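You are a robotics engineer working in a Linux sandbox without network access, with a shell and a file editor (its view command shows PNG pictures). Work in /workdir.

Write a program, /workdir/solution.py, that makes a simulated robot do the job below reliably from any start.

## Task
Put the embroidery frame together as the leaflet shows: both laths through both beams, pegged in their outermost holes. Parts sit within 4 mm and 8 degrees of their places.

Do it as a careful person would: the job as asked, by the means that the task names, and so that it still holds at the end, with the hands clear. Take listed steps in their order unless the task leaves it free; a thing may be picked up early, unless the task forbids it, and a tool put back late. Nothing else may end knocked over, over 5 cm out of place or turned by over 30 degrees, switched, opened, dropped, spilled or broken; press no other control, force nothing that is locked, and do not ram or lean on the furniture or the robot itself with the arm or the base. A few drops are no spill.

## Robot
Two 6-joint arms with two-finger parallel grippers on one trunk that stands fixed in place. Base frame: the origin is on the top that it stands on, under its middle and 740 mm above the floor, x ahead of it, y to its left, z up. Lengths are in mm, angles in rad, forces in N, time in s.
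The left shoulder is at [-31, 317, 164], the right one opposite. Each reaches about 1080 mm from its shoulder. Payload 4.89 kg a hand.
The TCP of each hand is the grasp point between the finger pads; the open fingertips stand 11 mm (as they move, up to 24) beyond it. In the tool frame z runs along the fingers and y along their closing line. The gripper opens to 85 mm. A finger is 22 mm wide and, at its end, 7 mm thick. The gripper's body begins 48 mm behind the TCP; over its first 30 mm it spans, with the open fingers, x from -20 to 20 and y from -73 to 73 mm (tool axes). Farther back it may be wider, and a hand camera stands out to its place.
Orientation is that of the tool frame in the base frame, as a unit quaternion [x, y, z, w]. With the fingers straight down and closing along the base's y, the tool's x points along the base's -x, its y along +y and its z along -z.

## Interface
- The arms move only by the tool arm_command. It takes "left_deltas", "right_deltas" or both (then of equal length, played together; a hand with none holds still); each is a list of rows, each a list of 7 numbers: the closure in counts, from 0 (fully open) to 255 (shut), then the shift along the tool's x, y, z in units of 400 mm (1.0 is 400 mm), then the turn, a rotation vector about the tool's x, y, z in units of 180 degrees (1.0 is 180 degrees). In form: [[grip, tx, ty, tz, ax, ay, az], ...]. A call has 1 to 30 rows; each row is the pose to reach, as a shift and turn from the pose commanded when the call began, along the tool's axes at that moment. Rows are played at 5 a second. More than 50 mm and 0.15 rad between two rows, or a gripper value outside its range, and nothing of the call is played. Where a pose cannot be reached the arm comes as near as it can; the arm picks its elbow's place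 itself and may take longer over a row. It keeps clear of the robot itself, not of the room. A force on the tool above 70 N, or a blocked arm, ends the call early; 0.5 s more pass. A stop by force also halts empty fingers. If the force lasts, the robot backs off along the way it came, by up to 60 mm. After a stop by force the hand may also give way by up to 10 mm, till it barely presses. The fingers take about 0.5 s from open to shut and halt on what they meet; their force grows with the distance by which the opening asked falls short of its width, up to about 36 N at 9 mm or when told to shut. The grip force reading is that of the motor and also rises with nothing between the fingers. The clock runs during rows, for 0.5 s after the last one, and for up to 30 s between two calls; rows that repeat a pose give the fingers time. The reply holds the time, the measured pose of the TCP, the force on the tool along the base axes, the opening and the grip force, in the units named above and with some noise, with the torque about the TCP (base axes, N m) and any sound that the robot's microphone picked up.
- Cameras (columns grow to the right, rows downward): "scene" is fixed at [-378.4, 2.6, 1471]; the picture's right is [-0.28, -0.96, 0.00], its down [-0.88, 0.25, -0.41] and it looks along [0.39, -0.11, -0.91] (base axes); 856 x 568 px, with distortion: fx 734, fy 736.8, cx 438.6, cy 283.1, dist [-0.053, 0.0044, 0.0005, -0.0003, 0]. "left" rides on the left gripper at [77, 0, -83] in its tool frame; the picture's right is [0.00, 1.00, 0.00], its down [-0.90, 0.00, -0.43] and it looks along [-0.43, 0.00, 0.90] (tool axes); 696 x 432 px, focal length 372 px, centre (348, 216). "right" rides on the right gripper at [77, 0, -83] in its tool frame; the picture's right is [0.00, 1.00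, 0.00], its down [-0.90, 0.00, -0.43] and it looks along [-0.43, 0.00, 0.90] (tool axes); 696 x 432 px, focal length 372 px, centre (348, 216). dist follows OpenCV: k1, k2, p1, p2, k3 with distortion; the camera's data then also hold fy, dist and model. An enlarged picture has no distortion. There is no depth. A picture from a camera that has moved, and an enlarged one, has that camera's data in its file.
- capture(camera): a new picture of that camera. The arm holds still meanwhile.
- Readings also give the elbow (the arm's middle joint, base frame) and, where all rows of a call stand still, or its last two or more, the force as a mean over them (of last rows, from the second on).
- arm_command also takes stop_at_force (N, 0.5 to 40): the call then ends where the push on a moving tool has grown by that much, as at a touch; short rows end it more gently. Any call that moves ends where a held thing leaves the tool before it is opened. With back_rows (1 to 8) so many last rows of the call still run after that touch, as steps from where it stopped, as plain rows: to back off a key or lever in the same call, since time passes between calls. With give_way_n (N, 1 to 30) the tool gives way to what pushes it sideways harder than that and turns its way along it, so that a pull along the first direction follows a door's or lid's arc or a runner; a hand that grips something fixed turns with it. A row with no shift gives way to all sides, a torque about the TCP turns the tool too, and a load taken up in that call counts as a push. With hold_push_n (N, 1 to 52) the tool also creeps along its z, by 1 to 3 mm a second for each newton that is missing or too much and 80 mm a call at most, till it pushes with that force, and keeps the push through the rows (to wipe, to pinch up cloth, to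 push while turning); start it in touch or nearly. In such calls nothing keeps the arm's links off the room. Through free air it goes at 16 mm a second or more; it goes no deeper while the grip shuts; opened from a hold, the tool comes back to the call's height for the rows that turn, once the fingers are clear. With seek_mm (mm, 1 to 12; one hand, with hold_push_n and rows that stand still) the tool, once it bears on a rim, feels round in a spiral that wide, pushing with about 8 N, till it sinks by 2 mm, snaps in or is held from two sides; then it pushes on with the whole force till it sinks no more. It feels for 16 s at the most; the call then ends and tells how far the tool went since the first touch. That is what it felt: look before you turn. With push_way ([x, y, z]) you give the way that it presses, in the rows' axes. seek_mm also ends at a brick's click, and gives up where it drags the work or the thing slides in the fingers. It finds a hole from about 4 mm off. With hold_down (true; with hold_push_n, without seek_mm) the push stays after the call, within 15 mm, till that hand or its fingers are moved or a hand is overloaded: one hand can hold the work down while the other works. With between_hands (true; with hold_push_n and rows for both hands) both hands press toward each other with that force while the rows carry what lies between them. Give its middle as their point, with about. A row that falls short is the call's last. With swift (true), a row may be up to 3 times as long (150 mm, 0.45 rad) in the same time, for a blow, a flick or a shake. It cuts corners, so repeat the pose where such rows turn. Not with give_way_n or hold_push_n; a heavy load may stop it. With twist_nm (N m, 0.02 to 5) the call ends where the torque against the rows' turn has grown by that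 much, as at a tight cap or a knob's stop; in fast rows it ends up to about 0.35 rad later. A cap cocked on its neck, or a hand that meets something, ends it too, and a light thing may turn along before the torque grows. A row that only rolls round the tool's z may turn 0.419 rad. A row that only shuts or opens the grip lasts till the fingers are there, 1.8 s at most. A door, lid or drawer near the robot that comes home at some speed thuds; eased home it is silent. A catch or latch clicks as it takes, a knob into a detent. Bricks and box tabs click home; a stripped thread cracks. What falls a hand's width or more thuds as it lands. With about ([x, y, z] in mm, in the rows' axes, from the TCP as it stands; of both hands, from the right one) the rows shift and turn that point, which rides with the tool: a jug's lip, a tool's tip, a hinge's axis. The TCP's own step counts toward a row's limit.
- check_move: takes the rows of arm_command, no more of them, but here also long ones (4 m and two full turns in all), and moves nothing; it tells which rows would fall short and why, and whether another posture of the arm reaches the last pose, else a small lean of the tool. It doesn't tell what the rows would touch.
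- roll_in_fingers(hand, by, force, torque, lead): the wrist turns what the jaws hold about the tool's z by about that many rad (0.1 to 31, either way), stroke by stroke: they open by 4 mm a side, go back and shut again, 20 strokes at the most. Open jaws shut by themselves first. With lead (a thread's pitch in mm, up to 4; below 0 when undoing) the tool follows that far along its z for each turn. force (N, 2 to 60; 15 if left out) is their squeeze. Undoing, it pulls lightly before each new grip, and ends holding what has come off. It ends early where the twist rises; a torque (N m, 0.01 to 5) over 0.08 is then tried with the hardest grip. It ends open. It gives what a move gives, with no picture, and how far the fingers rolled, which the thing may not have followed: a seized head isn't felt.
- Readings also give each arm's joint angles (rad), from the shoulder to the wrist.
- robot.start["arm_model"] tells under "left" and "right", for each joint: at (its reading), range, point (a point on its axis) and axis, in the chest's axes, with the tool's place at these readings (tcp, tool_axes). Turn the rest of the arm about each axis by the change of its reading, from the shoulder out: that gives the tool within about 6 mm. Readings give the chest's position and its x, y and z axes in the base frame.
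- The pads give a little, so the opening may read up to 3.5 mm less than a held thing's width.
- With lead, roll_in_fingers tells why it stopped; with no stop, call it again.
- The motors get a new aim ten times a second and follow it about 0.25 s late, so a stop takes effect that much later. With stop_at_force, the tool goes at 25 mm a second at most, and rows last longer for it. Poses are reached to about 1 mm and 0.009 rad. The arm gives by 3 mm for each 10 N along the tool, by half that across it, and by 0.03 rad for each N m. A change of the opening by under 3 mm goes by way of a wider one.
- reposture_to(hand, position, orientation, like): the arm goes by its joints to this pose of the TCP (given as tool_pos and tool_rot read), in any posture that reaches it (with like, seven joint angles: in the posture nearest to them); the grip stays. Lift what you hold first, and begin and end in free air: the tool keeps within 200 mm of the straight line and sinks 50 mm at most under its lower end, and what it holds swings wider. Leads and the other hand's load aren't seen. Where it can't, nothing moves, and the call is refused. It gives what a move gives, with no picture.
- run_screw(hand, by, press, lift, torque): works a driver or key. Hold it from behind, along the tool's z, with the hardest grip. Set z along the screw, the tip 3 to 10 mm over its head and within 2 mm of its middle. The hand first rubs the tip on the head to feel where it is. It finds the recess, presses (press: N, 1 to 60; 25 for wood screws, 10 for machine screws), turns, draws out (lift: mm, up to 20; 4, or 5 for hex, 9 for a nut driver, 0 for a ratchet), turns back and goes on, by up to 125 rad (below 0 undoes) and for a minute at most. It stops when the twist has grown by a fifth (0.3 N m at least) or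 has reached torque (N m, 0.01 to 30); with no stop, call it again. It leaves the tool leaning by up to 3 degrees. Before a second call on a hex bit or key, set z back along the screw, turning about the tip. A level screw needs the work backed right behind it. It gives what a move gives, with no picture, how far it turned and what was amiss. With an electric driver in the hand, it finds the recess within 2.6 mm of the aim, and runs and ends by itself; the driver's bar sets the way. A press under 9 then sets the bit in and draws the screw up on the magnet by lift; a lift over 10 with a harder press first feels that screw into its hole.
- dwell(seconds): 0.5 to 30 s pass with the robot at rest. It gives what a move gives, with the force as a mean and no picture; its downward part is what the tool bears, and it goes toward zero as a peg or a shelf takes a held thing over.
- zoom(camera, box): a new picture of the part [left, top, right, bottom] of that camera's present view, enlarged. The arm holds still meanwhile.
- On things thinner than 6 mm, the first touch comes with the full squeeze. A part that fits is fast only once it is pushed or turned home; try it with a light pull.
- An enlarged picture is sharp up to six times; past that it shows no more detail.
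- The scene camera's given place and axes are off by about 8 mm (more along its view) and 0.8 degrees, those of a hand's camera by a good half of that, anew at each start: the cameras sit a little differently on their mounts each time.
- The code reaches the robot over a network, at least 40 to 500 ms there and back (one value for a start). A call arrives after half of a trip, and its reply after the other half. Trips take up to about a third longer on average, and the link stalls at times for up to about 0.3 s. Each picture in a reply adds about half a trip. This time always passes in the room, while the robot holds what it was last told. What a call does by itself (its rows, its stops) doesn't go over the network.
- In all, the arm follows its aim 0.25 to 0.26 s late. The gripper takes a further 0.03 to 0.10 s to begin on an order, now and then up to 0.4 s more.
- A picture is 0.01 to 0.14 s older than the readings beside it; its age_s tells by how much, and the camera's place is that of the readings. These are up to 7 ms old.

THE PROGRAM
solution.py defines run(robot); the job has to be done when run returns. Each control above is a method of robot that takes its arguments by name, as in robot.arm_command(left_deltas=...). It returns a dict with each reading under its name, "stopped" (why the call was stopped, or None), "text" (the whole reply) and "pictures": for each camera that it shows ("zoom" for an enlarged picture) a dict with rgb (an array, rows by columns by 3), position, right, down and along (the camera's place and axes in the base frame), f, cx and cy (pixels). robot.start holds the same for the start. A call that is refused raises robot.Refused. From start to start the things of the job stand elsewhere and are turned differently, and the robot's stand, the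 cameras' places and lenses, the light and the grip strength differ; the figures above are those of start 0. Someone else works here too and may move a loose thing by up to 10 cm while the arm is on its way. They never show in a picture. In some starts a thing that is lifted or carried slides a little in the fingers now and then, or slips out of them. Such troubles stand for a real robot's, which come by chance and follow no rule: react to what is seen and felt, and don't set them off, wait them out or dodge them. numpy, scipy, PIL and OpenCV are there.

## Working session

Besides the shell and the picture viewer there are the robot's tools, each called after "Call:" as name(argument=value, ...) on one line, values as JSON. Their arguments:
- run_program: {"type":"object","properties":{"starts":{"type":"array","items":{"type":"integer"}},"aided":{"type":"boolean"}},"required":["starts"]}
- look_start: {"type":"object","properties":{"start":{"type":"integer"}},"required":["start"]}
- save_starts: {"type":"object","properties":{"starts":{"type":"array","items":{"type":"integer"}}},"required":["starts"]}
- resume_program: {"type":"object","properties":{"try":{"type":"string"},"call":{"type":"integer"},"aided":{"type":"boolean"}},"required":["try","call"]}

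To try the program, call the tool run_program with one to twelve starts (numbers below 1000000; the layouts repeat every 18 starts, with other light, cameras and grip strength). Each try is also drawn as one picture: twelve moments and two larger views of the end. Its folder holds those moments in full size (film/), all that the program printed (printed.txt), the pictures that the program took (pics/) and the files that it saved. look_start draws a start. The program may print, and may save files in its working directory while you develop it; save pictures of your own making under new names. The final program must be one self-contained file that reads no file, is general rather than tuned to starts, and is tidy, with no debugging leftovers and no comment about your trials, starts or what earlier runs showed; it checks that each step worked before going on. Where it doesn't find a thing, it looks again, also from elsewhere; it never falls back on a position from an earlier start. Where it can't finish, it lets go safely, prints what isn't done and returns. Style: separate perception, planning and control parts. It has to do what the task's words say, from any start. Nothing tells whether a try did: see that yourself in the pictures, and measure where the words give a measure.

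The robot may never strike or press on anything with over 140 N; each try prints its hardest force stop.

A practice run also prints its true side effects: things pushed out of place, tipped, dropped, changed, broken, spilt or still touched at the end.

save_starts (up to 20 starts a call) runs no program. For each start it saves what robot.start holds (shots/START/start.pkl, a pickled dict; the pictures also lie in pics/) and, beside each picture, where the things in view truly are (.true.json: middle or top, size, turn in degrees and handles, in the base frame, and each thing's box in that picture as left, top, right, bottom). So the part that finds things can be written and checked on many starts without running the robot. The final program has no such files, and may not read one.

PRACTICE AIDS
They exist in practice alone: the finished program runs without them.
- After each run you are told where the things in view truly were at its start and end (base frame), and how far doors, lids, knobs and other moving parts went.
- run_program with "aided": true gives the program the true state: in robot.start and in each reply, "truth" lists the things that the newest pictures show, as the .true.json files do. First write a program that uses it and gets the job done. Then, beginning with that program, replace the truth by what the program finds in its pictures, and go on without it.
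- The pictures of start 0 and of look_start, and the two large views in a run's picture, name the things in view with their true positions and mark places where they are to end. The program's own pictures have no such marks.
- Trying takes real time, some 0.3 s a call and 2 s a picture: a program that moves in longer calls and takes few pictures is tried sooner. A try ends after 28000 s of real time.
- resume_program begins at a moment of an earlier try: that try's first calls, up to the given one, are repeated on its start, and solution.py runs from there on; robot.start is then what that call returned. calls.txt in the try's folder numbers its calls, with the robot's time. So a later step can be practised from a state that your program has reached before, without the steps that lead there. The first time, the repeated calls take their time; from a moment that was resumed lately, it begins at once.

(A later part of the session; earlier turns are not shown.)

```bash
cd /workdir; cat src/b_perception.py
```

```text
# ---------------------------------------------------------------- perception

class Camera:
    """What has been learnt about a hand camera: the error of its mount and its colour cast."""

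    def __init__(self, picture, tool_position):
        axes = np.array([picture[k] for k in ("right", "down", "along")])
        self.from_tool = axes @ (np.array(picture["position"]) - tool_position)
        self.mount = np.zeros(6)
        self.cast = None


class View:
    """One picture, with maps of its brightness and colour and the geometry to measure in it."""

    def __init__(self, picture, camera, tool_position):
        self.camera = camera
        self.f, self.centre = picture["f"], np.array([picture["cx"], picture["cy"]], float)
        self.given_axes = Rotation.from_matrix(np.array([picture[k] for k in ("right", "down", "along")]).T)
        self.given_position = np.array(tool_position, float) + self.given_axes.apply(camera.from_tool)
        rgb = self.undistorted(picture).astype(np.float32)
        log = np.log(rgb + 8)
        red, yellow = log[..., 0] - log[..., 1], log[..., 1] - log[..., 2]
        if camera.cast is None:
            camera.cast = np.median(red), np.median(yellow)
        self.grey = rgb.mean(2)
        self.light = np.log(self.grey + 8)
        self.red, self.yellow = red - camera.cast[0], yellow - camera.cast[1]

    def undistorted(self, picture):
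        rgb = np.asarray(picture["rgb"])
        if not np.any(picture.get("dist", 0)):
            return rgb
        pinhole = np.array([[self.f, 0, self.centre[0]], [0, self.f, self.centre[1]], [0, 0, 1]])
        lens = pinhole.copy()
        lens[1, 1] = picture.get("fy", self.f)
        return cv2.undistort(rgb, lens, np.array(picture["dist"], float), None, pinhole)

    def pose(self, mount=None):
        mount = self.camera.mount if mount is None else mount
        axes = self.given_axes * Rotation.from_rotvec(mount[3:])
        return self.given_position + self.given_axes.apply(mount[:3]), axes.as_matrix()

    def project(self, points, mount=None):
        position, axes = self.pose(mount)
        seen = (points - position) @ axes
        return self.f * seen[..., :2] / np.maximum(seen[..., 2:], 1.0) + self.centre

    def on_plane(self, pixels, z):
        position, axes = self.pose()
        rays = at_height((pixels - self.centre) / self.f, 1.0) @ axes.T
        return (position + rays * (z - position[2]) / rays[..., 2:])[..., :2]

    def pixels_per_mm(self, point):
        position, axes = self.pose()
        return self.f / max((point - position) @ axes[:, 2], 1.0)

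    @staticmethod
    def at_pixels(channel, pixels):
        """Values between the pixels; nan outside the picture."""
        return ndimage.map_coordinates(channel, [pixels[..., 1], pixels[..., 0]], order=1, cval=np.nan)

    def sample(self, channel, xy, z):
        return self.at_pixels(channel, self.project(at_height(xy, z)))


def grid(area):
    """Points 1 mm apart over (x from, x to, y from, y to)."""
    xs, ys = np.arange(area[0], area[1]), np.arange(area[2], area[3])
    return np.stack(np.meshgrid(xs, ys, indexing="ij"), -1).astype(float)


def around(xy, reach):
    return xy[0] - reach, xy[0] + reach, xy[1] - reach, xy[1] + reach


def circle(count):
    return unit(np.arange(count) * 2 * np.pi / count).T


def mean_seen(values, least=0.3):
    """Mean of the values that lie in the picture; nan if these are too few."""
    seen = np.isfinite(values)
    return values[seen].mean() if seen.mean() >= least else np.nan


def edge_offsets(channel, pixels, normals, reach):
    """How far along each normal the channel falls most steeply, and by how much it falls there."""
    step = max(0.25, reach / 24)
    offsets = np.arange(-reach - 4 * step, reach + 4.1 * step, step)
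    profiles = View.at_pixels(channel, pixels[:, None] + offsets[:, None] * normals[:, None])
    inside = np.isfinite(profiles).all(1)
    fall = -ndimage.gaussian_filter1d(np.nan_to_num(profiles), 0.7 / step, order=1, axis=1, mode="nearest") / step
    peak = np.argmax(fall[:, 2:-2], 1) + 2
    before, top, after = (fall[np.arange(len(peak)), peak + k] for k in (-1, 0, 1))
    real = inside & (top > before) & (top >= after) & (top > 0)
    fine = 0.5 * (before - after) / np.minimum(before - 2 * top + after, -1e-9)
    return offsets[peak] + np.clip(fine, -1, 1) * step, np.where(real, top, 0.0)


def fit_outline(channel, outline, guess, reaches):
    """Lays an outline on the edges where the channel falls outward.

    outline(values) gives pixels and their outward normals. Returns the values, how much wider than
    the outline the edges lie (pixels) and which of the points found an edge that agrees.
    """
    values, swell, agree = np.array(guess, float), 0.0, None
    for reach in reaches:
        pixels, normals = outline(values)
        offsets, strength = edge_offsets(channel, pixels, normals, reach)
        usable = strength > 0.15 * np.percentile(strength, 80)
        if usable.sum() < len(values) + 4:
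            return values, swell, np.zeros(len(pixels), bool)
        slopes = [((outline(values + d)[0] - pixels) * normals).sum(1) / 1e-3 for d in np.eye(len(values)) * 1e-3]
        system = np.column_stack(slopes + [np.ones(len(pixels))])
        weights = usable.astype(float)
        for scale in np.geomspace(reach, max(0.35, reach / 8), 6):
            weighted = system * weights[:, None]
            change = np.linalg.solve(weighted.T @ system + 1e-2 * np.eye(system.shape[1]), weighted.T @ offsets)
            misses = offsets - system @ change
            weights = usable / (1 + (misses / scale) ** 2) ** 2
        values, swell = values + change[:-1], change[-1]
        agree = usable & (np.abs(misses) < max(0.8, reach / 4))
    return values, swell, agree


def flat_outline(view, points, normals, z):
    """Pixels and normals in the picture of an outline that lies level at that height."""
    pixels = view.project(at_height(points, z))
    tangents = view.project(at_height(points + 0.1 * normals[:, ::-1] * [-1, 1], z)) - pixels
    outward = view.project(at_height(points + 0.1 * normals, z)) - pixels
    turned = tangents[:, ::-1] * [1, -1]
    turned *= np.sign((turned * outward).sum(1))[:, None]
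    return pixels, turned / np.maximum(np.linalg.norm(turned, axis=1), 1e-9)[:, None]


def measure_hole(view, xy, z):
    """The middle of the hole near xy, or None if no whole hole shows there."""
    ring, scale = circle(28), view.pixels_per_mm(at_height(xy, z))
    centre, swell, agree = fit_outline(
        -view.grey, lambda c: flat_outline(view, c + HOLE_RADIUS * ring, ring, z), xy,
        [max(2.0, 2.2 * scale), max(1.5, 1.2 * scale)])
    depth = np.median(view.sample(view.light, centre + 5.5 * ring, z)) - np.median(
        view.sample(view.light, centre + 1.5 * ring, z))
    good = agree.mean() > 0.7 and abs(swell / scale) < 0.9 and depth > 0.2 and np.linalg.norm(centre - xy) < 3.5
    return centre if good else None


def find_holes(view, z, area):
    """Middles of all round dark spots of a hole's size on that level."""
    points = grid(area)
    light = ndimage.gaussian_filter(np.nan_to_num(view.sample(view.light, points, z)), 1.0)
    rim = np.min([np.roll(light, np.round(6 * d).astype(int), (0, 1)) for d in circle(8)], 0)
    depth = np.where(light > 1, rim - light, 0)
    spots = points[(depth > 0.25) & (depth == ndimage.maximum_filter(depth, 9))]
    holes = [measure_hole(view, spot, z) for spot in spots]
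    return np.array([hole for hole in holes if hole is not None]).reshape(-1, 2)


def label_edges():
    """Points on the edge of a beam's label and their normals, in the beam's own axes."""
    length, width = np.arange(-72, 73, 3.0), np.arange(-8.5, 9, 1.0)
    points, normals = [], []
    for side in (-1, 1):
        points += [(s, side * LABEL_WIDTH / 2) for s in length] + [(side * LABEL_LENGTH / 2, t) for t in width]
        normals += [(0, side)] * len(length) + [(side, 0)] * len(width)
    return np.array(points), np.array(normals, float)


def measure_beam(view, guess):
    """The beam near the guess, by its label; None unless both sides and an end of the label show."""
    points, normals = label_edges()

    def outline(values):
        bar = Bar(values[:2], values[2] / 100)
        return flat_outline(view, bar.point(*points.T), normals @ np.array([bar.along, bar.across]),
                            guess.top + LABEL_THICKNESS)

    scale = view.pixels_per_mm(at_height(guess.centre, guess.top))
    values, swell, agree = fit_outline(view.grey, outline, [*guess.centre, 100 * guess.angle],
                                       [6 * scale, 3 * scale, max(2.0, scale)])
    beam = Bar(values[:2], values[2] / 100, guess.top)
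    sides = min(agree[normals[:, 1] == side].mean() for side in (-1, 1))
    ends = [side for side in (-1, 1) if agree[normals[:, 0] == side].mean() > 0.6]
    if sides < 0.35 or not ends or abs(swell / scale) > 1.2:
        return None
    label = mean_seen(view.sample(view.red, beam.point(np.arange(-70.0, 71, 5)), beam.top))
    wood = [mean_seen(view.sample(view.red, beam.point(end * np.arange(78.0, 86)), beam.top)) for end in ends]
    return beam if max(wood) - label > 0.08 else None


def find_beams(view, area):
    """All beams that lie label up in the area."""
    points = grid(area)
    light = np.nan_to_num(view.sample(view.light, points, BEAM_HEIGHT)).astype(np.float32)
    narrow = cv2.morphologyEx(light, cv2.MORPH_TOPHAT, cv2.getStructuringElement(cv2.MORPH_ELLIPSE, (29, 29)))
    pale = np.nan_to_num(view.sample(view.red, points, BEAM_HEIGHT), nan=1.0) < 0.12
    regions, _ = ndimage.label(ndimage.binary_opening((narrow > 0.2) & pale, np.ones((9, 9))))
    beams = []
    for number, box in enumerate(ndimage.find_objects(regions), 1):
        blob = points[box][regions[box] == number]
        if not 1000 < len(blob) < 4500:
            continue
        way = np.linalg.eigh(np.cov(blob.T))[1][:, 1]
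        bar = Bar(blob.mean(0), np.arctan2(way[1], way[0]))
        extent = bar.local(blob)[:, 0]
        for middle in (extent.min() + LABEL_LENGTH / 2, extent.max() - LABEL_LENGTH / 2):
            beam = measure_beam(view, bar.shifted(middle))
            if beam and all(np.linalg.norm(beam.centre - other.centre) > 20 for other in beams):
                beams.append(beam)
                break
    return beams


def lath_through(holes, stations, top):
    """The level lath that has these holes at these distances from its middle."""
    way = np.polyfit(stations, holes, 1)[0]
    angle = np.arctan2(way[1], way[0])
    return Bar(holes.mean(0) - stations.mean() * unit(angle), angle, top)


def measure_lath(view, guess, stations=LATH_HOLES):
    """The lath near the guess, by its holes; None unless three of them show."""
    found = [(s, measure_hole(view, guess.point(s), guess.top)) for s in stations]
    found = [(s, hole) for s, hole in found if hole is not None]
    if len(found) < 3:
        return None
    return lath_through(np.array([hole for _, hole in found]), np.array([s for s, _ in found]), guess.top)


def find_laths(view, top, area, least=5):
    """All laths that lie level with their top at that height."""
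    holes = find_holes(view, top, area)
    apart = np.linalg.norm(holes[:, None] - holes, axis=2)
    laths = []
    for first, second in np.argwhere(np.abs(apart - 60) < 3):
        way = holes[second] - holes[first]
        for station in (30.0, -30.0):
            guess = Bar(holes[first], np.arctan2(way[1], way[0]), top).shifted(-station)
            misses = np.linalg.norm(guess.point(LATH_HOLES)[:, None] - holes, axis=2)
            hit = misses.min(1) < 2 + 0.03 * np.abs(LATH_HOLES - station)
            if hit.sum() >= least:
                laths.append((hit.sum(), lath_through(holes[misses.argmin(1)[hit]], LATH_HOLES[hit], top)))
    kept = []
    for _, lath in sorted(laths, key=lambda entry: -entry[0]):
        if not any(abs(other.local(lath.centre)[1]) < 8 and abs(wrap(other.angle - lath.angle, np.pi)) < 0.1
                   for other in kept):
            kept.append(lath)
    return kept


def head_outline(view, top, axis=UP):
    """The silhouette of the head of a peg with that top and that axis."""
    side = np.cross(axis, [0.3, 0.9, 0.1])
    side /= np.linalg.norm(side)
    ring = circle(60) @ np.array([side, np.cross(axis, side)])
    rims = [(4.0, 0.0), (PEG_RADIUS, 3.0), (PEG_RADIUS, PEG_HEAD)]
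    pixels = view.project(np.concatenate([top + radius * ring - depth * axis for radius, depth in rims]))
    normals = circle(48)
    return pixels[np.argmax(normals @ pixels.T, 1)], normals


def measure_peg(view, xy, top):
    """Where the upright peg near xy stands, or None."""
    scale = view.pixels_per_mm(at_height(xy, top))
    centre, swell, agree = fit_outline(view.yellow, lambda c: head_outline(view, at_height(c, top)), xy,
                                       [2.8 * scale, 2 * scale, max(2.0, scale)])
    brass = np.median(view.sample(view.yellow, centre + 5.8 * circle(16), top - 1.5))
    return centre if agree.mean() > 0.6 and abs(swell / scale) < 1.3 and brass > 0.6 else None


def find_brass(view, z, area):
    """Middles of brass-coloured spots of about a peg's size."""
    points = grid(area)
    yellow = np.nan_to_num(view.sample(view.yellow, points, z))
    brass = ndimage.binary_fill_holes(ndimage.binary_closing(yellow > 0.72, np.ones((3, 3))))
    regions, count = ndimage.label(ndimage.binary_opening(brass, np.ones((5, 5))))
    blobs = [points[regions == number] for number in range(1, count + 1)]
    return [blob.mean(0) for blob in blobs if 110 < len(blob) < 700]


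def find_pegs(view, top, area):
    pegs = [measure_peg(view, spot, top) for spot in find_brass(view, top - PEG_HEAD / 2 - 1, area)]
    return [peg for peg in pegs if peg is not None]


def hole_sightings(view, area):
    """(place, height, pixel) of every hole that shows in a beam or in a lath on the board."""
    bars = [(beam, (-SLOT_OFFSET, SLOT_OFFSET)) for beam in find_beams(view, area)]
    bars += [(lath, LATH_HOLES) for lath in find_laths(view, LATH_TOP_ON_BOARD, area)]
    holes = [(measure_hole(view, bar.point(s), bar.top), bar.top) for bar, stations in bars for s in stations]
    return [(hole, z, view.project(at_height(hole, z))) for hole, z in holes if hole is not None]


def calibrate(views, area):
    """Corrects the camera's mount so that the views agree on the holes; gives the misfit in pixels."""
    camera = views[0].camera
    places, sightings = [], []
    for number, view in enumerate(views):
        taken = set()
        for hole, z, pixel in hole_sightings(view, area):
            apart = [np.inf if k in taken or p[2] != z else np.linalg.norm(p[:2] - hole) for k, p in enumerate(places)]
            if min(apart, default=np.inf) > 14:
                places.append(at_height(hole, z))
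                apart.append(0.0)
            taken.add(int(np.argmin(apart)))
            sightings.append((number, int(np.argmin(apart)), *pixel))
    sightings, places = np.array(sightings).reshape(-1, 4), np.array(places).reshape(-1, 3)
    seen_in, which = sightings[:, 0].astype(int), sightings[:, 1].astype(int)
    shared = np.bincount(which, minlength=1)[which] > 1
    if shared.sum() < 12:
        return np.inf
    spread = np.array([15, 15, 15, 0.05, 0.05, 0.05])

    def misses(values):
        points = np.column_stack([values[6:].reshape(-1, 2), places[:, 2]])[which]
        pixels = np.zeros((len(which), 2))
        for number, view in enumerate(views):
            pixels[seen_in == number] = view.project(points[seen_in == number], values[:6] * spread)
        return np.concatenate([(pixels - sightings[:, 2:]).ravel(), 0.2 * values[:6]])

    values = np.concatenate([camera.mount / spread, places[:, :2].ravel()])
    for loss, scale in (("soft_l1", 2.0), ("cauchy", 0.5)):
        values = least_squares(misses, values, loss=loss, f_scale=scale, x_scale="jac", max_nfev=40).x
    camera.mount = values[:6] * spread
    return np.median(np.linalg.norm(misses(values)[:-6].reshape(-1, 2), axis=1)[shared])



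def track_lath(view, tip, way):
    """Tip and direction of a held lath that points about that way from about that tip, or None."""
    sideways = np.cross(UP, way)

    def line(values):
        return tip + values[:3], way + values[3] / 100 * sideways + values[4] / 100 * UP

    def holes_at(values):
        end, axis = line(values)
        return end + UP * LATH_THICKNESS / 2 - np.outer(LATH_HOLES + LATH_LENGTH / 2, axis)

    expected = holes_at(np.zeros(5))
    level = expected[:, 2].mean()
    found = find_holes(view, level, around(expected.mean(0), LATH_LENGTH / 2))
    found = found[np.abs((found - tip[:2]) @ sideways[:2]) < 5]
    apart = np.linalg.norm(found[:, None] - expected[:, :2], axis=2)
    found, which = found[apart.min(1) < 15], apart.argmin(1)[apart.min(1) < 15]
    if len(found) < 2:
        return None
    pixels = view.project(at_height(found, level))
    doubt = np.array([0.01, 0.01, 0.02, 0.1, 0.25])
    fit = least_squares(lambda v: np.append(view.project(holes_at(v)[which]) - pixels, doubt * v), np.zeros(5))
    return line(fit.x) if np.abs(fit.fun[:-5]).max() < 1.5 else None
```

```bash
cd /workdir; cat src/c_planning.py src/d_control.py
```

```text
# ------------------------------------------------------------------ planning

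# A pose of the tool is x, y, z, yaw, lean, roll. With no turn the fingers point down and close
# along y, and the camera is on the -x side; a lean tips the wrist away from the camera's side.
YAW, LEAN = 3, 4
FINGERS_DOWN = Rotation.from_euler("y", np.pi)
FINGER_GAPS = (0.0, 8.6, 18.5, 28.6, 38.5, 52.4, 65.1, 85.0)
FINGER_COUNTS = (255, 230, 200, 170, 140, 100, 60, 0)
FINGER_LENGTHS = (23.8, 24.3, 24.2, 23.6, 22.6, 20.7, 17.6, 11.2)
FINGER_WIDTH = 22.0
CAMERA_PLACE, CAMERA_AXIS = np.array([77.0, 0.0, -83.0]), np.array([-0.43, 0.0, 0.90])

# The work is done on the free table between the mast, the left arm's foot and the leaflet.
MAST_BERTH, LEFT_FOOT, LEFT_FOOT_BERTH = 140.0, np.array([60.0, 420.0]), 160.0
TABLE = (-100, 340, -340, 380)
PAIRING_PLACE = Bar(np.array([100.0, 157.0]), 0.0)
PEGGING_PLACE = Bar(np.array([137.0, 260.0]), 0.0)
LEFT_WAY_OUT = [(100, 150, 350, -90), (-60, 140, 350, -90), (-300, 250, 350, -90)]
SURVEY = [(190, -120, 260, 180, 5), (150, -100, 180, 90, 35), (120, -130, 90, 90, 15), (140, -170, 130, 0, 25),
          (150, -90, 200, 0, 25), (180, 100, 330, 0, 15), (150, 200, 200, 0, 25)]
BEAM_VIEWS = [(210, 200, 230, 0, 25), (150, 200, 200, 0, 25), (200, 120, 300, 0, 25), (150, 120, 220, -45, 30), (200, 220, 200, 45, 30)]
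LATH_VIEWS = [(160, -190, 150, 0, 25), (190, -150, 220, 0, 30), (150, -100, 180, 90, 35)]
PEG_VIEWS = [(108, -250, 120, 90, 32), (150, -200, 170, 90, 35), (70, -200, 150, 90, 35)]
THREADED_DEPTH = 1.5 * BEAM_WIDTH + LATH_LENGTH / 2 - OUTER_HOLE


@dataclass
class Threading:
    """How one lath goes in. The two beams lie side by side at the place, held by the left hand."""
    side: int
    place: Bar
    hold_at: float
    hold_lean: float
    reach: float
    lean: float
    stroke: float
    way_round: list

    def lath_in(self, pair, depth):
        """The lath with its tip that deep in the slot."""
        centre = pair.point(self.side * SLOT_OFFSET, depth - BEAM_WIDTH - LATH_LENGTH / 2)
        return Bar(centre, pair.angle - np.pi / 2, LATH_TOP_IN_SLOT)


# Beside the mast the hand has room for short strokes only.
THREADINGS = [Threading(1, Bar(np.array([97.0, 167.0]), 0.0), -20, 0, 125, 30, 90, [(170, -110, -29)]),
              Threading(-1, Bar(np.array([121.0, 243.0]), np.radians(10)), 60, 26, 78, 28, 42,
                        [(150, -80, -45), (130, 60, -80)])]


def pose_at(x, y, z, yaw, lean=0.0):
    """A pose from a place in mm and turns in degrees."""
    return np.array([x, y, z, np.radians(yaw), np.radians(lean), 0.0])


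def turn_of(pose):
    return Rotation.from_euler("z", pose[YAW]) * FINGERS_DOWN * Rotation.from_euler("YX", pose[LEAN:])


def pose_from(position, quaternion, near_yaw):
    yaw, lean, roll = (Rotation.from_quat(quaternion) * FINGERS_DOWN.inv()).as_euler("ZYX")
    return np.array([*position, near_yaw + wrap(yaw - near_yaw), lean, -roll])


def raised(pose, by):
    return pose + [0, 0, by, 0, 0, 0]


def path_through(poses, step):
    """Rows along straight legs between the poses, at most step mm and a matching turn apart."""
    rows = []
    for start, end in zip(poses, poses[1:]):
        change = end - start
        turn = np.linalg.norm(change[YAW:]) / min(0.13, 0.004 * step)
        count = max(1, int(np.ceil(max(np.linalg.norm(change[:3]) / step, turn))))
        rows += [start + change * k / count for k in range(1, count + 1)]
    return rows


def nearest_on_path(poses, pose):
    """The pose on the path that is nearest to this one, or this one if it is well off the path."""
    fine = np.concatenate([np.linspace(start, end, 60) for start, end in zip(poses, poses[1:])])
    apart = np.linalg.norm((fine - pose) * [1, 1, 1, 20, 20, 20], axis=1)
    return fine[np.argmin(apart)] if apart.min() < 6 else pose


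def grasp_pose(xy, tip_z, yaw, lean, gap):
    """The pose that puts the ends of the fingers, at that gap, over xy with their lowest corner at tip_z."""
    pose = np.array([*xy, tip_z + abs(np.sin(lean)) * FINGER_WIDTH / 2, yaw, lean, 0.0])
    pose[:3] -= turn_of(pose).apply([0, 0, np.interp(gap, FINGER_GAPS, FINGER_LENGTHS)])
    return pose


def carried(pose, bar, goal):
    """The pose that takes a bar, held in this pose, to the goal."""
    moved = pose.copy()
    moved[:2] = goal.point(*bar.local(pose))
    moved[2] += goal.top - bar.top
    moved[YAW] += goal.angle - bar.angle
    return moved



@dataclass
class Grasp:
    """How a thing sits in the hand: its tip in the tool's frame, and the lean at which it is level or upright."""
    tip: np.ndarray
    lean: float

    @classmethod
    def of(cls, pose, tip, tilt=0.0):
        return cls(turn_of(pose).inv().apply(tip - pose[:3]), pose[LEAN] - tilt)

    def tip_at(self, pose):
        return pose[:3] + turn_of(pose).apply(self.tip)

    def pose_for(self, tip, yaw):
        pose = np.array([0, 0, 0, yaw, self.lean, 0.0])
        pose[:3] = tip - self.tip_at(pose)
        return pose


def view_pose(xy, z, distance, yaw, lean):
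    """The pose from which the hand's camera looks at that point; yaw and lean in degrees."""
    pose = pose_at(*xy, z, yaw, lean)
    pose[:3] -= turn_of(pose).apply(CAMERA_PLACE + distance * CAMERA_AXIS)
    return pose


def route(start, goal, height):
    """Poses that lead up to that height, round the front of the mast and down to the goal."""
    first, last = (raised(pose, max(0.0, height - pose[2])) for pose in (start, goal))
    line = np.linspace(first, last, 50)
    nearest = line[np.argmin(np.linalg.norm(line[:, :2], axis=1))]
    ends = min(np.linalg.norm(first[:2]), np.linalg.norm(last[:2]))
    if np.linalg.norm(nearest[:2]) >= min(MAST_BERTH, ends - 3):
        return [first, last, goal]
    return [first, np.array([MAST_BERTH + 25, 0, *nearest[2:]]), last, goal]


def middle_of(first, second):
    return Bar((first.centre + second.centre) / 2, (first.angle + second.angle) / 2, first.top)


def lies_at(bar, goal, within):
    """Whether both ends of the bar are that near to the ends of the goal."""
    ends = np.array([-BEAM_LENGTH, BEAM_LENGTH]) / 2
    return np.linalg.norm(bar.point(ends) - goal.point(ends), axis=1).max() < within


def grip_station(beam, other):
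    """Where along a beam the right hand can take it, as near its middle as there is room."""
    for station in sorted(np.arange(-115.0, 116, 5), key=lambda s: abs(s + 10)):
        spot = beam.point(station)
        fingers = np.array([beam.point(station + s, t) for s in (-12, 12) for t in (-37, -24, 24, 37)])
        blocked = (np.abs(other.local(fingers)) < [BEAM_LENGTH / 2 + 2, BEAM_WIDTH / 2 + 2]).all(1).any()
        if np.linalg.norm(spot - LEFT_FOOT) > LEFT_FOOT_BERTH and np.linalg.norm(spot) > 110 and not blocked:
            return station
    return None


def sag_in_slot(depth):
    """By how much the tip of a loose lath points up, when it is that deep in the slots."""
    return 1.1 / np.clip(depth - 10, 20, 2 * BEAM_WIDTH)

# ------------------------------------------------------------------- control

class Trouble(Exception):
    """A step did not work."""


class Hand:
    """Moves one arm and its gripper, keeps track of what was commanded, and takes its pictures."""

    ROWS_A_CALL = 30

    def __init__(self, robot, name):
        self.robot, self.name = robot, name
        self.reading = robot.start
        self.camera = None
        self.grip = 0
        self.aim = np.zeros(6)
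        self.aim = self.pose

    def read(self, key):
        return self.reading[f"{self.name}_{key}"]

    @property
    def pose(self):
        return pose_from(self.read("tool_pos"), self.read("tool_rot"), self.aim[YAW])

    @property
    def force(self):
        return np.array(self.read("contact_force"))

    @property
    def gap(self):
        return self.read("finger_gap")

    def rows(self, poses):
        back = turn_of(self.aim).inv()
        return [[self.grip, *map(float, back.apply(pose[:3] - self.aim[:3]) / 400),
                 *map(float, (back * turn_of(pose)).as_rotvec() / np.pi)] for pose in poses]

    def play(self, poses, slack=8.0, **options):
        """Plays the poses as rows; gives False if the arm was stopped or fell short by more than the slack."""
        for first in range(0, len(poses), self.ROWS_A_CALL):
            part = poses[first:first + self.ROWS_A_CALL]
            self.reading = self.robot.arm_command(**{f"{self.name}_deltas": self.rows(part)}, **options)
            if self.reading["stopped"] or self.off(part[-1]) > slack:
                log('STOP', self.name, fp(self.pose), 'for', fp(part[-1]), str(self.reading['stopped'])[:90], self.force)
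                self.aim = nearest_on_path([self.aim, *part], self.pose)
                return False
            self.aim = np.array(part[-1])
        return True

    def off(self, goal):
        """How far the tool is from that pose, in mm; a turn counts by what it does 60 mm away."""
        return np.abs((goal - self.pose) * [1, 1, 1, 60, 60, 60]).max()

    def travel(self, *goals, step=45.0):
        """Goes through free air, by way of these poses."""
        arrived = self.play(path_through([self.aim, *goals], step) + [goals[-1]], slack=20)
        if arrived and self.off(self.aim) > 6:
            log('OFF', self.name, fp(self.pose - self.aim))
            self.aim = self.pose
            arrived = self.shift(goals[-1] - self.aim)
        if not arrived:
            raise Trouble(f"the {self.name} arm did not get to {np.round(goals[-1][:3])}")
        self.aim += (self.pose - self.aim) * [0.2, 0.2, 0.2, 0.05, 0.05, 0.05]

    def go(self, goal, height=100.0, step=45.0):
        """Goes there over the top of the parts."""
        self.travel(*route(self.aim, goal, height), step=step)

    def shift(self, change, step=10.0, limit=None):
        """Moves by that much from where it is aimed; gives False if the push grew by more than the limit."""
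        goal = self.aim + np.pad(change, (0, 6 - len(change)))
        options = {} if limit is None else {"stop_at_force": float(limit)}
        return self.play(path_through([self.aim, goal], step) + [goal], **options)

    def settle(self, goal, within=0.5, tries=3):
        """Corrects the aim until the measured pose is at the goal."""
        for _ in range(tries):
            if self.off(goal) < within or not self.shift(goal - self.pose):
                break
        return self.off(goal)

    def lower_to(self, goal, above=28.0, within=0.8):
        """Comes straight down to the pose, feeling for anything in the way."""
        self.settle(raised(goal, above), 1.0, 2)
        if not self.shift([0, 0, goal[2] - self.pose[2]], limit=5) and self.pose[2] > goal[2] + 2:
            raise Trouble(f"the {self.name} hand met something on its way down")
        if self.settle(goal, within, 2) > 3:
            raise Trouble(f"the {self.name} hand did not come down to its place")

    def take(self, width):
        """Grips hard, and checks that a thing of that width is between the fingers."""
        self.set_gap(0)
        self.check_hold(width)

    def check_hold(self, width):
        if not -3.5 < self.gap - width < 2.5:
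            raise Trouble(f"the {self.name} fingers are {self.gap:.0f} mm apart, not {width:.0f} mm")

    def leave(self, gap, rise=45.0):
        """Lets go and draws the fingers up."""
        self.set_gap(gap)
        self.shift([0, 0, rise], step=20)

    def set_gap(self, gap):
        """Opens or shuts the fingers; 0 grips as hard as they can."""
        self.grip = int(round(np.interp(gap, FINGER_GAPS, FINGER_COUNTS)))
        self.play([self.aim] * 3)
        return self.gap

    def felt(self, seconds=0.6):
        """The mean force on the tool at rest."""
        self.reading = self.robot.dwell(seconds=seconds)
        return self.force

    def look(self):
        picture = self.robot.capture(camera=self.name)["pictures"][self.name]
        self.camera = self.camera or Camera(picture, self.pose[:3])
        return View(picture, self.camera, self.pose[:3])
```

```bash
cd /workdir; cat src/e_job.py; cat dev/dbg.py dev/r.py
```

```text
class Assembly:
    """The job, step by step. Each step looks first, acts, and checks what came of it."""

    def __init__(self, robot):
        self.left, self.right = Hand(robot, "left"), Hand(robot, "right")
        self.pair = None
        self.beams = None

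    # Looking

    def search(self, poses, finder, what):
        """What the finder gives from the first of these poses where it finds anything."""
        for pose in poses:
            try:
                self.right.go(pose)
            except Trouble:
                continue
            found = finder(self.right.look())
            if found is not None and len(found):
                return found
            log('NOT FOUND', what, fp(pose))
        raise Trouble(f"cannot find {what}")

    def survey(self):
        """Takes the left arm out of the way and calibrates the right hand's camera on the parts."""
        left, right = self.left, self.right
        left.travel(raised(left.aim, 350 - left.aim[2]), pose_at(220, 80, 350, -90), *(pose_at(*p) for p in LEFT_WAY_OUT))
        right.travel(raised(right.aim, 350 - right.aim[2]), pose_at(400, -420, 350, 45), pose_at(280, -150, 350, 90))
        views = []
        for poses in (SURVEY, BEAM_VIEWS + LATH_VIEWS):
            for pose in poses:
                right.go(pose_at(*pose))
                views.append(right.look())
            misfit = calibrate(views, TABLE)
            log('cal', misfit, right.camera.mount)
            if misfit < 0.6:
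                return
        raise Trouble("the hand camera's pictures do not agree with each other")

    def find_both_beams(self, near=None):
        """The nearer and the farther beam, as seen from the right."""
        def both(view):
            beams = [beam.facing(0) for beam in find_beams(view, TABLE)]
            return sorted(beams, key=lambda beam: beam.centre[1]) if len(beams) == 2 else None

        close = [] if near is None else [view_pose(near + [48, 0], BEAM_HEIGHT, 245, 0, 25)]
        self.beams = self.search(close + [pose_at(*p) for p in BEAM_VIEWS], both, "both beams")
        log('beams', *map(fb, self.beams), 'rel', self.beams[0].local(self.beams[1].centre), tr('beam'))
        return self.beams

    # The beams

    def slide_beam(self, beam, station, *goals, room=30.0):
        """Takes a beam at that distance from its middle and slides it over the table by way of the goals.

        With little room beside the beam only the thin ends of the fingers go down.
        """
        hand = self.right
        grip = grasp_pose(beam.point(station), 8 if room > 18 else 20, beam.angle, 0, BEAM_WIDTH)
        hand.set_gap(48 if room > 26 else 38)
        hand.go(raised(grip, 28))
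        hand.lower_to(grip, within=2 if room > 26 else 0.8)
        hand.take(BEAM_WIDTH)
        held, start = measure_beam(hand.look(), beam), hand.pose
        log('held', fb(held), fb(beam))
        if held is None and abs(station + 10) < 5:
            raise Trouble("the beam is not where it was")
        for goal in goals:
            target = carried(start, held or beam, goal)
            if not hand.shift(target - hand.pose, step=10):
                raise Trouble("the beam does not slide")
        hand.settle(target, 0.5, 2)
        hand.leave(40)

    def push(self, spot, way, gap, length):
        """Pushes along the table with the edges of both fingers, from just before the spot."""
        hand = self.right
        start = grasp_pose(spot - (FINGER_WIDTH / 2 + 6) * way, 5, np.arctan2(-way[1], -way[0]), 0, gap)
        hand.set_gap(gap)
        hand.go(raised(start, 28), 80)
        hand.lower_to(start, within=2)
        hand.shift((6 + length) * way, limit=8)
        hand.travel(hand.aim - np.pad(5 * way, (0, 4)), raised(hand.aim, 45) - np.pad(5 * way, (0, 4)), step=20)

    def pair_beams(self):
        """Lays the beams side by side with their ends flush, so that their slots line up."""
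        focus = None
        for _ in range(12):
            near, far = self.find_both_beams(focus)
            along, across = near.local(far.centre)
            focus, pair = (near.centre + far.centre) / 2, middle_of(near, far)
            if not lies_at(far, near.shifted(0, 46), 22):
                beam, other = (far, near) if lies_at(near, PAIRING_PLACE, 12) else (near, far)
                goal = near.shifted(0, 58) if beam is far else PAIRING_PLACE
                station = grip_station(beam, other)
                if station is None:
                    raise Trouble("there is no room to take a beam")
                if beam is far and abs(station) > 30:
                    goal = goal.shifted(0, 12)
                self.slide_beam(beam, station, goal)
                focus = None if beam is near else near.point(0, 30)
            elif across > BEAM_WIDTH + 0.8 or abs(far.angle - near.angle) > 0.006:
                self.push(far.point(0, BEAM_WIDTH / 2), -near.across, 85, across - BEAM_WIDTH + 4)
            elif abs(along) > 0.6:
                self.push(pair.point(BEAM_LENGTH / 2 + abs(along) / 2), -pair.along, 25, abs(along) + 4)
            else:
                self.pair = pair
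                return
        raise Trouble("the beams do not come to lie side by side")

    def hold_pair(self, threading):
        """Takes both beams in the left hand and slides them to where the next lath goes in."""
        hand = self.left
        grip = grasp_pose(self.pair.point(threading.hold_at), 4, self.pair.angle, np.radians(threading.hold_lean), 64)
        self.right.go(pose_at(180, -120, 160, 0, 25))
        if hand.aim[2] > 300:
            hand.travel(*(pose_at(*p) for p in LEFT_WAY_OUT[1::-1]), pose_at(70, 160, 200, 0))
        else:
            hand.leave(85, 30)
        hand.travel(raised(grip, 28))
        hand.lower_to(grip, within=1.5)
        hand.take(2 * BEAM_WIDTH)
        if not lies_at(self.pair, threading.place, 12):
            self.slide_pair(threading.place)
            hand.set_gap(72)
            hand.take(2 * BEAM_WIDTH)

    def slide_pair(self, goal):
        if not self.left.shift(carried(self.left.pose, self.pair, goal) - self.left.pose, step=12):
            raise Trouble("the beams do not slide")
        self.pair = goal

    def park_left(self):
        hand = self.left
        if hand.aim[2] < 300:
            self.right.go(pose_at(180, -120, 160, 0, 25))
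            hand.leave(85)
            hand.travel(pose_at(hand.aim[0], 170, 200, 0), *(pose_at(*p) for p in LEFT_WAY_OUT))

    def sight_pair(self, threading):
        """Measures the held beams by the ends at which the lath goes in."""
        def by_holes(view):
            beams = [measure_beam(view, self.pair.shifted(0, k * BEAM_WIDTH / 2)) for k in (-1, 1)]
            if None in beams:
                return None
            holes = [measure_hole(view, beam.point(threading.side * SLOT_OFFSET), BEAM_HEIGHT) for beam in beams]
            log('sight', *map(fb, beams), holes, tr('beam'))
            if any(hole is None for hole in holes):
                return None
            return [Bar(hole, beam.angle).shifted(-threading.side * SLOT_OFFSET) for hole, beam in zip(holes, beams)]

        end, yaw = self.pair.point(threading.side * SLOT_OFFSET, -20), np.degrees(self.pair.angle) - 90
        poses = [view_pose(end, BEAM_HEIGHT, distance, yaw, lean) for distance, lean in ((190, 45), (230, 50), (200, 38))]
        near, far = self.search(poses, by_holes, "the ends of the beams")
        self.pair = middle_of(near, far)
        if abs(near.local(far.centre)[0]) > 1.2:
            raise Trouble("the slots of the beams do not line up")

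    # The laths

    def take_lath(self, threading):
        hand = self.right
        hand.set_gap(85)
        laths = self.search([pose_at(*p) for p in LATH_VIEWS], lambda view: find_laths(view, LATH_TOP_ON_BOARD, TABLE),
                            "a lath")
        lath = min(laths, key=lambda lath: lath.centre[1]).facing(0)
        grip = grasp_pose(lath.point(threading.reach - LATH_LENGTH / 2), 14, lath.angle, np.radians(threading.lean), 20)
        hand.set_gap(32)
        hand.travel(raised(grip, 25))
        hand.lower_to(grip, 25)
        hand.take(LATH_WIDTH)
        held = measure_lath(hand.look(), lath)
        log('lath', fb(lath), fb(held), fp(hand.pose - grip))
        if held is None:
            raise Trouble("the lath is not where it was")
        return Grasp.of(hand.pose, at_height(held.point(-LATH_LENGTH / 2), held.top - LATH_THICKNESS / 2))

    def check_lath(self, grasp):
        """How the lath sits in the fingers now."""
        hand = self.right
        hand.check_hold(LATH_WIDTH)
        way = turn_of(hand.pose).apply([np.cos(grasp.lean), 0, np.sin(grasp.lean)])
        seen = track_lath(hand.look(), grasp.tip_at(hand.pose), way)
        if seen is None:
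            raise Trouble("the lath does not show between the fingers")
        log('track', seen[0] - grasp.tip_at(hand.pose), (seen[1] - way) * 100)
        tilt = np.arcsin(seen[1][2]) - np.arcsin(way[2])
        return Grasp(Grasp.of(hand.pose, seen[0]).tip, grasp.lean - tilt)

    def depth_of(self, grasp):
        """How far the tip of the held lath is in its slot."""
        return self.pair.local(grasp.tip_at(self.right.pose))[1] + BEAM_WIDTH

    def thread_lath(self, threading):
        """Brings a lath from the board and starts it through both beams."""
        hand, pair = self.right, self.pair
        grasp = self.take_lath(threading)
        before = threading.lath_in(pair, -5)
        tip = at_height(before.point(-LATH_LENGTH / 2), SLOT_Z + 0.3)
        ready, lifted = grasp.pose_for(tip, before.angle), raised(hand.aim, 35)
        hand.travel(lifted, step=15)
        hand.travel(*(pose_at(x, y, lifted[2], yaw, threading.lean) for x, y, yaw in threading.way_round),
                    raised(ready, lifted[2] - ready[2]), raised(ready, 10), step=25)

        for lift in (0.0, 1.2, -1.2, 2.4, -2.4):
            grasp = self.check_lath(grasp)
            ready = raised(grasp.pose_for(tip, before.angle), lift)
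            hand.shift(ready - hand.pose, limit=5)
            hand.settle(ready, 0.4)
            log('ready', fp(hand.pose - ready), grasp.tip_at(hand.pose) - tip)
            entered = hand.shift(pair.across * (12 - self.depth_of(grasp)), step=3, limit=4)
            log('enter', entered, self.depth_of(grasp), grasp.tip_at(hand.pose)[2], hand.force)
            if entered:
                entered = hand.shift(pair.across * (min(threading.stroke, THREADED_DEPTH) - self.depth_of(grasp)), step=5, limit=8)
                log('through', entered, self.depth_of(grasp), grasp.tip_at(hand.pose)[2], hand.force)
            if entered:
                hand.leave(32, 40)
                return self.depth_of(grasp)
            hand.shift(pair.across * (-5 - self.depth_of(grasp)), step=5)
        raise Trouble("the lath does not go into its slot")

    def sight_lath(self, threading, depth):
        """The lath that sticks out of the slot by about so much."""
        guess = threading.lath_in(self.pair, depth)

        def by_holes(view):
            outside = LATH_HOLES[LATH_HOLES + LATH_LENGTH / 2 > depth + 8]
            lath = measure_lath(view, Bar(guess.centre, guess.angle, guess.top - 0.6), outside)
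            return lath and [lath]

        spot, yaw = self.pair.point(threading.side * SLOT_OFFSET, -85), np.degrees(guess.angle)
        poses = [view_pose(spot, guess.top, distance, yaw, lean) for distance, lean in ((170, 25), (200, 15))]
        return self.search(poses, by_holes, "the lath in its slot")[0]

    def set_lath(self, threading, depth):
        """Slides the lath until its outermost hole lies under the hole of the far beam."""
        hand = self.right
        for _ in range(4):
            lath = self.sight_lath(threading, depth)
            depth = self.pair.local(lath.point(-LATH_LENGTH / 2))[1] + BEAM_WIDTH
            log('depth', depth, fb(lath), tr('lath'))
            if abs(THREADED_DEPTH - depth) < 0.9:
                return
            spot = lath.point(depth + 40 + min(max(THREADED_DEPTH - depth, 0), 45) - LATH_LENGTH / 2)
            grip = grasp_pose(spot, 4, lath.angle, np.radians(threading.lean), 20)
            hand.travel(raised(grip, 25))
            hand.lower_to(grip, 25)
            hand.take(LATH_WIDTH)
            tip, sag = lath.point(-LATH_LENGTH / 2), sag_in_slot(depth)
            grasp = Grasp.of(hand.pose, at_height(tip, SLOT_Z - 0.4 + sag * depth), sag)
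            hand.shift(grasp.pose_for(at_height(tip, SLOT_Z), hand.pose[YAW]) - hand.pose)
            log('level', hand.force, hand.read('wrist_torque'))
            if hand.shift(self.pair.across * (THREADED_DEPTH - self.depth_of(grasp)), step=5, limit=10):
                hand.shift(self.pair.across * (THREADED_DEPTH - self.depth_of(grasp)), limit=10)
            depth = self.depth_of(grasp)
            log('stroke', depth, hand.force)
            hand.leave(32, 40)
        raise Trouble("the lath does not come to its depth")

    def fit_lath(self, threading):
        self.hold_pair(threading)
        self.sight_pair(threading)
        self.set_lath(threading, self.thread_lath(threading))

    # The pegs

    def take_peg(self):
        hand = self.right
        hand.set_gap(85)
        hand.go(pose_at(150, -150, 150, 90, 30))
        pegs = self.search([pose_at(*p) for p in PEG_VIEWS], lambda view: find_pegs(view, PEG_TOP_ON_BOARD, (-100, 340, -380, -60)), "a peg")
        peg = max(pegs, key=lambda peg: peg[0])
        grip = grasp_pose(peg + [0, -4], 36, np.pi / 2, np.radians(30), 15)
        hand.set_gap(30)
        hand.travel(raised(grip, 25))
        hand.lower_to(grip, 25)
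        hand.take(2 * PEG_RADIUS)
        held = measure_peg(hand.look(), peg, PEG_TOP_ON_BOARD)
        log('peg', peg, held, fp(hand.pose - grip), tr('peg'))
        grasp = Grasp.of(hand.pose, at_height(peg, PEG_TOP_ON_BOARD - PEG_HEAD - PEG_SHAFT))
        grasp.tip[1] = 0.0
        hand.shift([0, 0, 32], step=6)
        log('lifted', hand.force, hand.gap)
        return grasp

    def fit_peg(self, which, side):
        hand, beam = self.right, self.beams[which]
        grasp = self.take_peg()
        hole, yaw = beam.point(side * SLOT_OFFSET), np.radians(-30)
        hand.go(pose_at(150, -150, 120, 90, 30), 110, 30)
        hand.go(grasp.pose_for(at_height(hole + 22 * unit(yaw), 42), yaw), 110, 30)
        hand.check_hold(2 * PEG_RADIUS)
        seen = measure_hole(hand.look(), hole, BEAM_HEIGHT)
        log('hole', seen, hole, 'tip', grasp.tip_at(hand.pose), tr('peg'))
        hole = hole if seen is None else seen
        for aside in (0, 2, -2, 4, -4):
            ready = grasp.pose_for(at_height(hole + aside * unit(yaw), 36), yaw)
            hand.travel(ready, step=15)
            hand.settle(ready, 0.4, 4)
            hand.shift([0, 0, -38], step=2.5, limit=7)
            log('   in', grasp.tip_at(hand.pose) - at_height(hole, 0), hand.force)
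            if grasp.tip_at(hand.pose)[2] < 11.5:
                break
            hand.shift([0, 0, ready[2] - hand.pose[2]], step=5)
        else:
            raise Trouble("the peg does not go in")
        hand.leave(30, 40)
        log('seated', measure_peg(hand.look(), hole, PEG_TOP_SEATED), hole, tr('peg'))

    def draw_aside(self, beam, by):
        """Slides a beam that has no room for a finger behind it, with the fingertips pressed on its top."""
        hand = self.right
        press = grasp_pose(beam.point(0, 6), BEAM_HEIGHT, beam.angle, 0, 0)
        hand.set_gap(0)
        hand.go(raised(press, 6))
        hand.settle(raised(press, 4), 1.0, 2)
        hand.shift([0, 0, -9], step=1.5, limit=3)
        if abs(hand.pose[2] - press[2]) > 3:
            raise Trouble("the beam is not where it was")
        rest = hand.force
        hand.play([hand.aim] * 6 + path_through([hand.aim, hand.aim + np.pad(by * beam.across, (0, 4))], 3), hold_push_n=9)
        log('dragged', hand.force - rest, fp(hand.pose - press))
        hand.shift([0, 0, 50], step=20)
        hand.aim[:3] = hand.pose[:3]
        hand.set_gap(85)

    def spread(self):
        """Slides the near beam along the laths to their outermost holes, square to the far one."""
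        home = PEGGING_PLACE.shifted(0, BEAM_WIDTH / 2)
        for _ in range(8):
            near, far = self.find_both_beams(np.mean([beam.centre for beam in self.beams], 0))
            goal, apart = far.shifted(0, -2 * OUTER_HOLE), -far.local(near.centre)[1]
            if lies_at(near, goal, 1.2):
                return
            if apart < BEAM_WIDTH + 11:
                self.draw_aside(near, -22)
            elif not lies_at(far, home, 16):
                self.slide_beam(far, 10, near.shifted(0, apart), home, room=apart - BEAM_WIDTH)
            else:
                self.slide_beam(near, -10, far.shifted(0, -apart), goal, room=apart - BEAM_WIDTH)
        raise Trouble("the near beam does not come to the outermost holes")

    def clear_for_pegs(self):
        self.right.go(pose_at(180, -120, 160, 0, 25))
        self.slide_pair(PEGGING_PLACE)
        self.park_left()
        self.find_both_beams(self.pair.centre)

    def steps(self):
        return [(self.survey,), (self.pair_beams,), (self.fit_lath, THREADINGS[0]), (self.fit_lath, THREADINGS[1]),
                (self.clear_for_pegs,), (self.fit_peg, 1, 1), (self.fit_peg, 1, -1), (self.spread,),
                (self.fit_peg, 0, 1), (self.fit_peg, 0, -1), (self.spread,)]

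    def work(self, first=0):
        for number, (step, *arguments) in list(enumerate(self.steps()))[first:]:
            mark(number, self)
            step(*arguments)


def run(robot):
    robot = spy(robot)
    Assembly(robot).work()

import pickle,time
np.set_printoptions(precision=2,suppress=True,linewidth=220)
class Spy:
    def __init__(s,r): s._r=r; s.start=r.start; s.Refused=r.Refused; s.n=0; s.truth=None; s.t=0; s.pics=[]
    def __getattr__(s,k):
        f=getattr(s._r,k)
        def g(**kw):
            o=f(**kw); s.n+=1; s.t=o.get('t',s.t)
            if 'truth' in o: s.truth=o['truth']
            if 'thud' in o['text'] or 'sound' in o['text'] or 'heard' in o['text']: log('SOUND',[l for l in o['text'].split('\n') if 'thud' in l or 'sound' in l or 'heard' in l])
            return o
        return g
SPY=[None]
def spy(robot):
    SPY[0]=Spy(robot); return SPY[0]
def log(*a): print('#%d %.0fs'%(SPY[0].n,SPY[0].t),*a)
def fb(b): return None if b is None else '(%.2f %.2f %.2fd z%.1f)'%(*b.centre,np.degrees(b.angle),b.top)
def fp(p): return '[%.2f %.2f %.2f | %.2f %.2f %.2f]'%(*p[:3],*np.degrees(p[3:]))
def tr(name):
    T=SPY[0].truth or []
    T=T['things'] if isinstance(T,dict) else T
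    return ' '.join('<%.0f %.0f %.0f y%.0f t%.0f>'%(*t['centre'],t['yaw'],t['tilt']) for t in T if name in t['name'] and 'board' not in t['name'])
def plain(v):
    if isinstance(v,np.ndarray): return ('A',v.tolist())
    if isinstance(v,(Bar,Grasp,Camera,Hand)): return (type(v).__name__,{k:plain(x) for k,x in vars(v).items() if k not in('robot','reading')})
    if isinstance(v,(list,tuple)): return ('L',[plain(x) for x in v])
    if isinstance(v,dict): return ('D',[(plain(k),plain(x)) for k,x in v.items()])
    if isinstance(v,(np.floating,np.integer)): return v.item()
    return v if v is None or isinstance(v,(int,float,str,bool)) else None
def rich(v,robot):
    if not isinstance(v,tuple): return v
    k,x=v
    if k=='A': return np.array(x)
    if k=='L': return [rich(e,robot) for e in x]
    if k=='D': return {(tuple(rich(a,robot)) if isinstance(a,tuple) else a):rich(b,robot) for a,b in x}
    o=object.__new__(globals()[k]); vars(o).update({n:rich(e,robot) for n,e in x.items()})
    if k=='Hand': o.robot,o.reading=robot,robot.start
    return o
def mark(name,job):
    log('MARK',name); open('marks.txt','a').write(repr((SPY[0].n,name,{k:plain(v) for k,v in vars(job).items()}))+'\n')
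def restore(robot,state):
    robot=spy(robot); robot.n=state[0]; job=Assembly(robot); vars(job).update({k:rich(v,robot) for k,v in state[2].items()}); return job
def chk(H,p):
    try: t=H.robot.check_move(**{H.name+'_deltas':H.rows([p])})['text']
    except H.robot.Refused as e: t='REFUSED '+str(e)
    return t
def ok(H,p):
    t=chk(H,p); return 'Y' if 'every row is in reach' in t else 'b' if "robot's body" in t else 'o' if 'other arm' in t else '?'
def run(robot): restore(robot,STATE).work(STATE[1])
```

```bash
cd /workdir; ls runs/032_start4 runs/032_start4/pics | head -80; cat runs/032_start4/printed.txt | cut -c1-260 | tail -40
```

```text
runs/032_start4:
calls.txt
film
film.png
marks.txt
pics
printed.txt
solution.py

runs/032_start4/pics:
000_left.json
000_left.png
000_right.json
000_right.png
000_scene.json
000_scene.png
006_right.json
006_right.png
008_right.json
008_right.png
011_right.json
011_right.png
013_right.json
013_right.png
016_right.json
016_right.png
018_right.json
018_right.png
021_right.json
021_right.png
023_right.json
023_right.png
031_right.json
031_right.png
039_right.json
039_right.png
046_right.json
046_right.png
053_right.json
053_right.png
062_right.json
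062_right.png
074_right.json
074_right.png
084_right.json
084_right.png
088_right.json
088_right.png
098_right.json
098_right.png
102_right.json
102_right.png
113_right.json
113_right.png
127_right.json
127_right.png
130_right.json
130_right.png
138_right.json
138_right.png
142_right.json
142_right.png
153_right.json
153_right.png
165_right.json
165_right.png
175_right.json
175_right.png
179_right.json
179_right.png
187_right.json
187_right.png
191_right.json
191_right.png
201_right.json
201_right.png
206_right.json
206_right.png
213_right.json
213_right.png
#191 342s seated [ 42.96 276.63] [ 41.12 275.47] <30 -271 32 y89 t0> <80 -272 32 y90 t0> <43 277 24 y-30 t0> <233 277 24 y-30 t0>
#191 342s MARK 7
#193 345s beams (137.27 243.53 0.13d z26.0) (137.95 276.77 -0.08d z26.0) rel [ 0.75 33.24] <137 244 13 y-90 t0> <138 277 13 y-90 t0>
#197 352s STOP right [138.50 249.20 49.80 | 0.34 -0.12 -0.23] for [138.19 248.11 46.00 | -0.08 0.11 0.22] stopped in row 6 (right hand): the force on the tool changed by as much as was asked; the  [0.3 0.  0.5]
#198 356s dragged [0.4 3.2 6.4] [2.14 -20.93 -0.10 | 0.10 -0.12 -0.57]
#202 361s beams (138.17 224.10 1.58d z26.0) (135.92 272.30 0.30d z26.0) rel [-0.92 48.24] <138 224 13 y-88 t0> <136 272 13 y-90 t0>
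#209 371s held (137.94 224.03 1.61d z26.0) (138.17 224.10 1.58d z26.0)
#217 384s beams (137.23 92.76 0.37d z26.0) (135.95 272.31 0.28d z26.0) rel [ -0.12 179.56] <137 93 13 y-90 t0> <136 272 13 y-90 t0>
#217 384s MARK 8
#221 392s NOT FOUND a peg [108.00 -250.00 120.00 | 90.00 32.00 0.00]
#232 405s peg [  30.31 -271.6 ] None [0.09 -0.02 0.21 | 0.07 0.23 -0.27] <30 -271 32 y89 t0> <80 -272 32 y90 t0> <41 271 24 y-44 t0> <231 272 24 y-15 t0>
#233 408s lifted [-0.7  0.2  0.3] 15.1
#236 415s hole [232.68  92.65] [232.23  93.37] tip [250.96  84.43  43.11] <251 84 65 y-30 t0> <80 -272 32 y90 t0> <41 271 24 y-44 t0> <231 272 24 y-15 t0>
#242 425s STOP right [239.20 90.20 55.00 | -29.86 30.44 0.20] for [239.17 88.77 50.56 | -30.35 30.23 0.33] stopped in row 16 (right hand): the force on the tool changed by as much as was asked; the [ 0.  -0.3  1. ]
#242 425s    in [-0.75  1.53  2.33] [ 0.  -0.3  1. ]
#245 428s seated [232.47  93.78] [232.68  92.65] <232 94 24 y-30 t0> <80 -272 32 y90 t0> <41 271 24 y-44 t0> <231 273 24 y-15 t0>
#245 428s MARK 9
#249 437s NOT FOUND a peg [108.00 -250.00 120.00 | 90.00 32.00 0.00]
Traceback (most recent call last):
  File "solution.py", line 1068, in run
    Assembly(robot).work()
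    ~~~~~~~~~~~~~~~~~~~~^^
  File "solution.py", line 1063, in work
    step(*arguments)
    ~~~~^^^^^^^^^^^^
  File "solution.py", line 994, in fit_peg
    grasp = self.take_peg()
  File "solution.py", line 983, in take_peg
    hand.take(2 * PEG_RADIUS)
    ~~~~~~~~~^^^^^^^^^^^^^^^^
  File "solution.py", line 678, in take
    self.check_hold(width)
    ~~~~~~~~~~~~~~~^^^^^^^
  File "solution.py", line 682, in check_hold
    raise Trouble(f"the {self.name} fingers are {self.gap:.0f} mm apart, not {width:.0f} mm")
<run_path>.Trouble: the right fingers are 0 mm apart, not 15 mm
```

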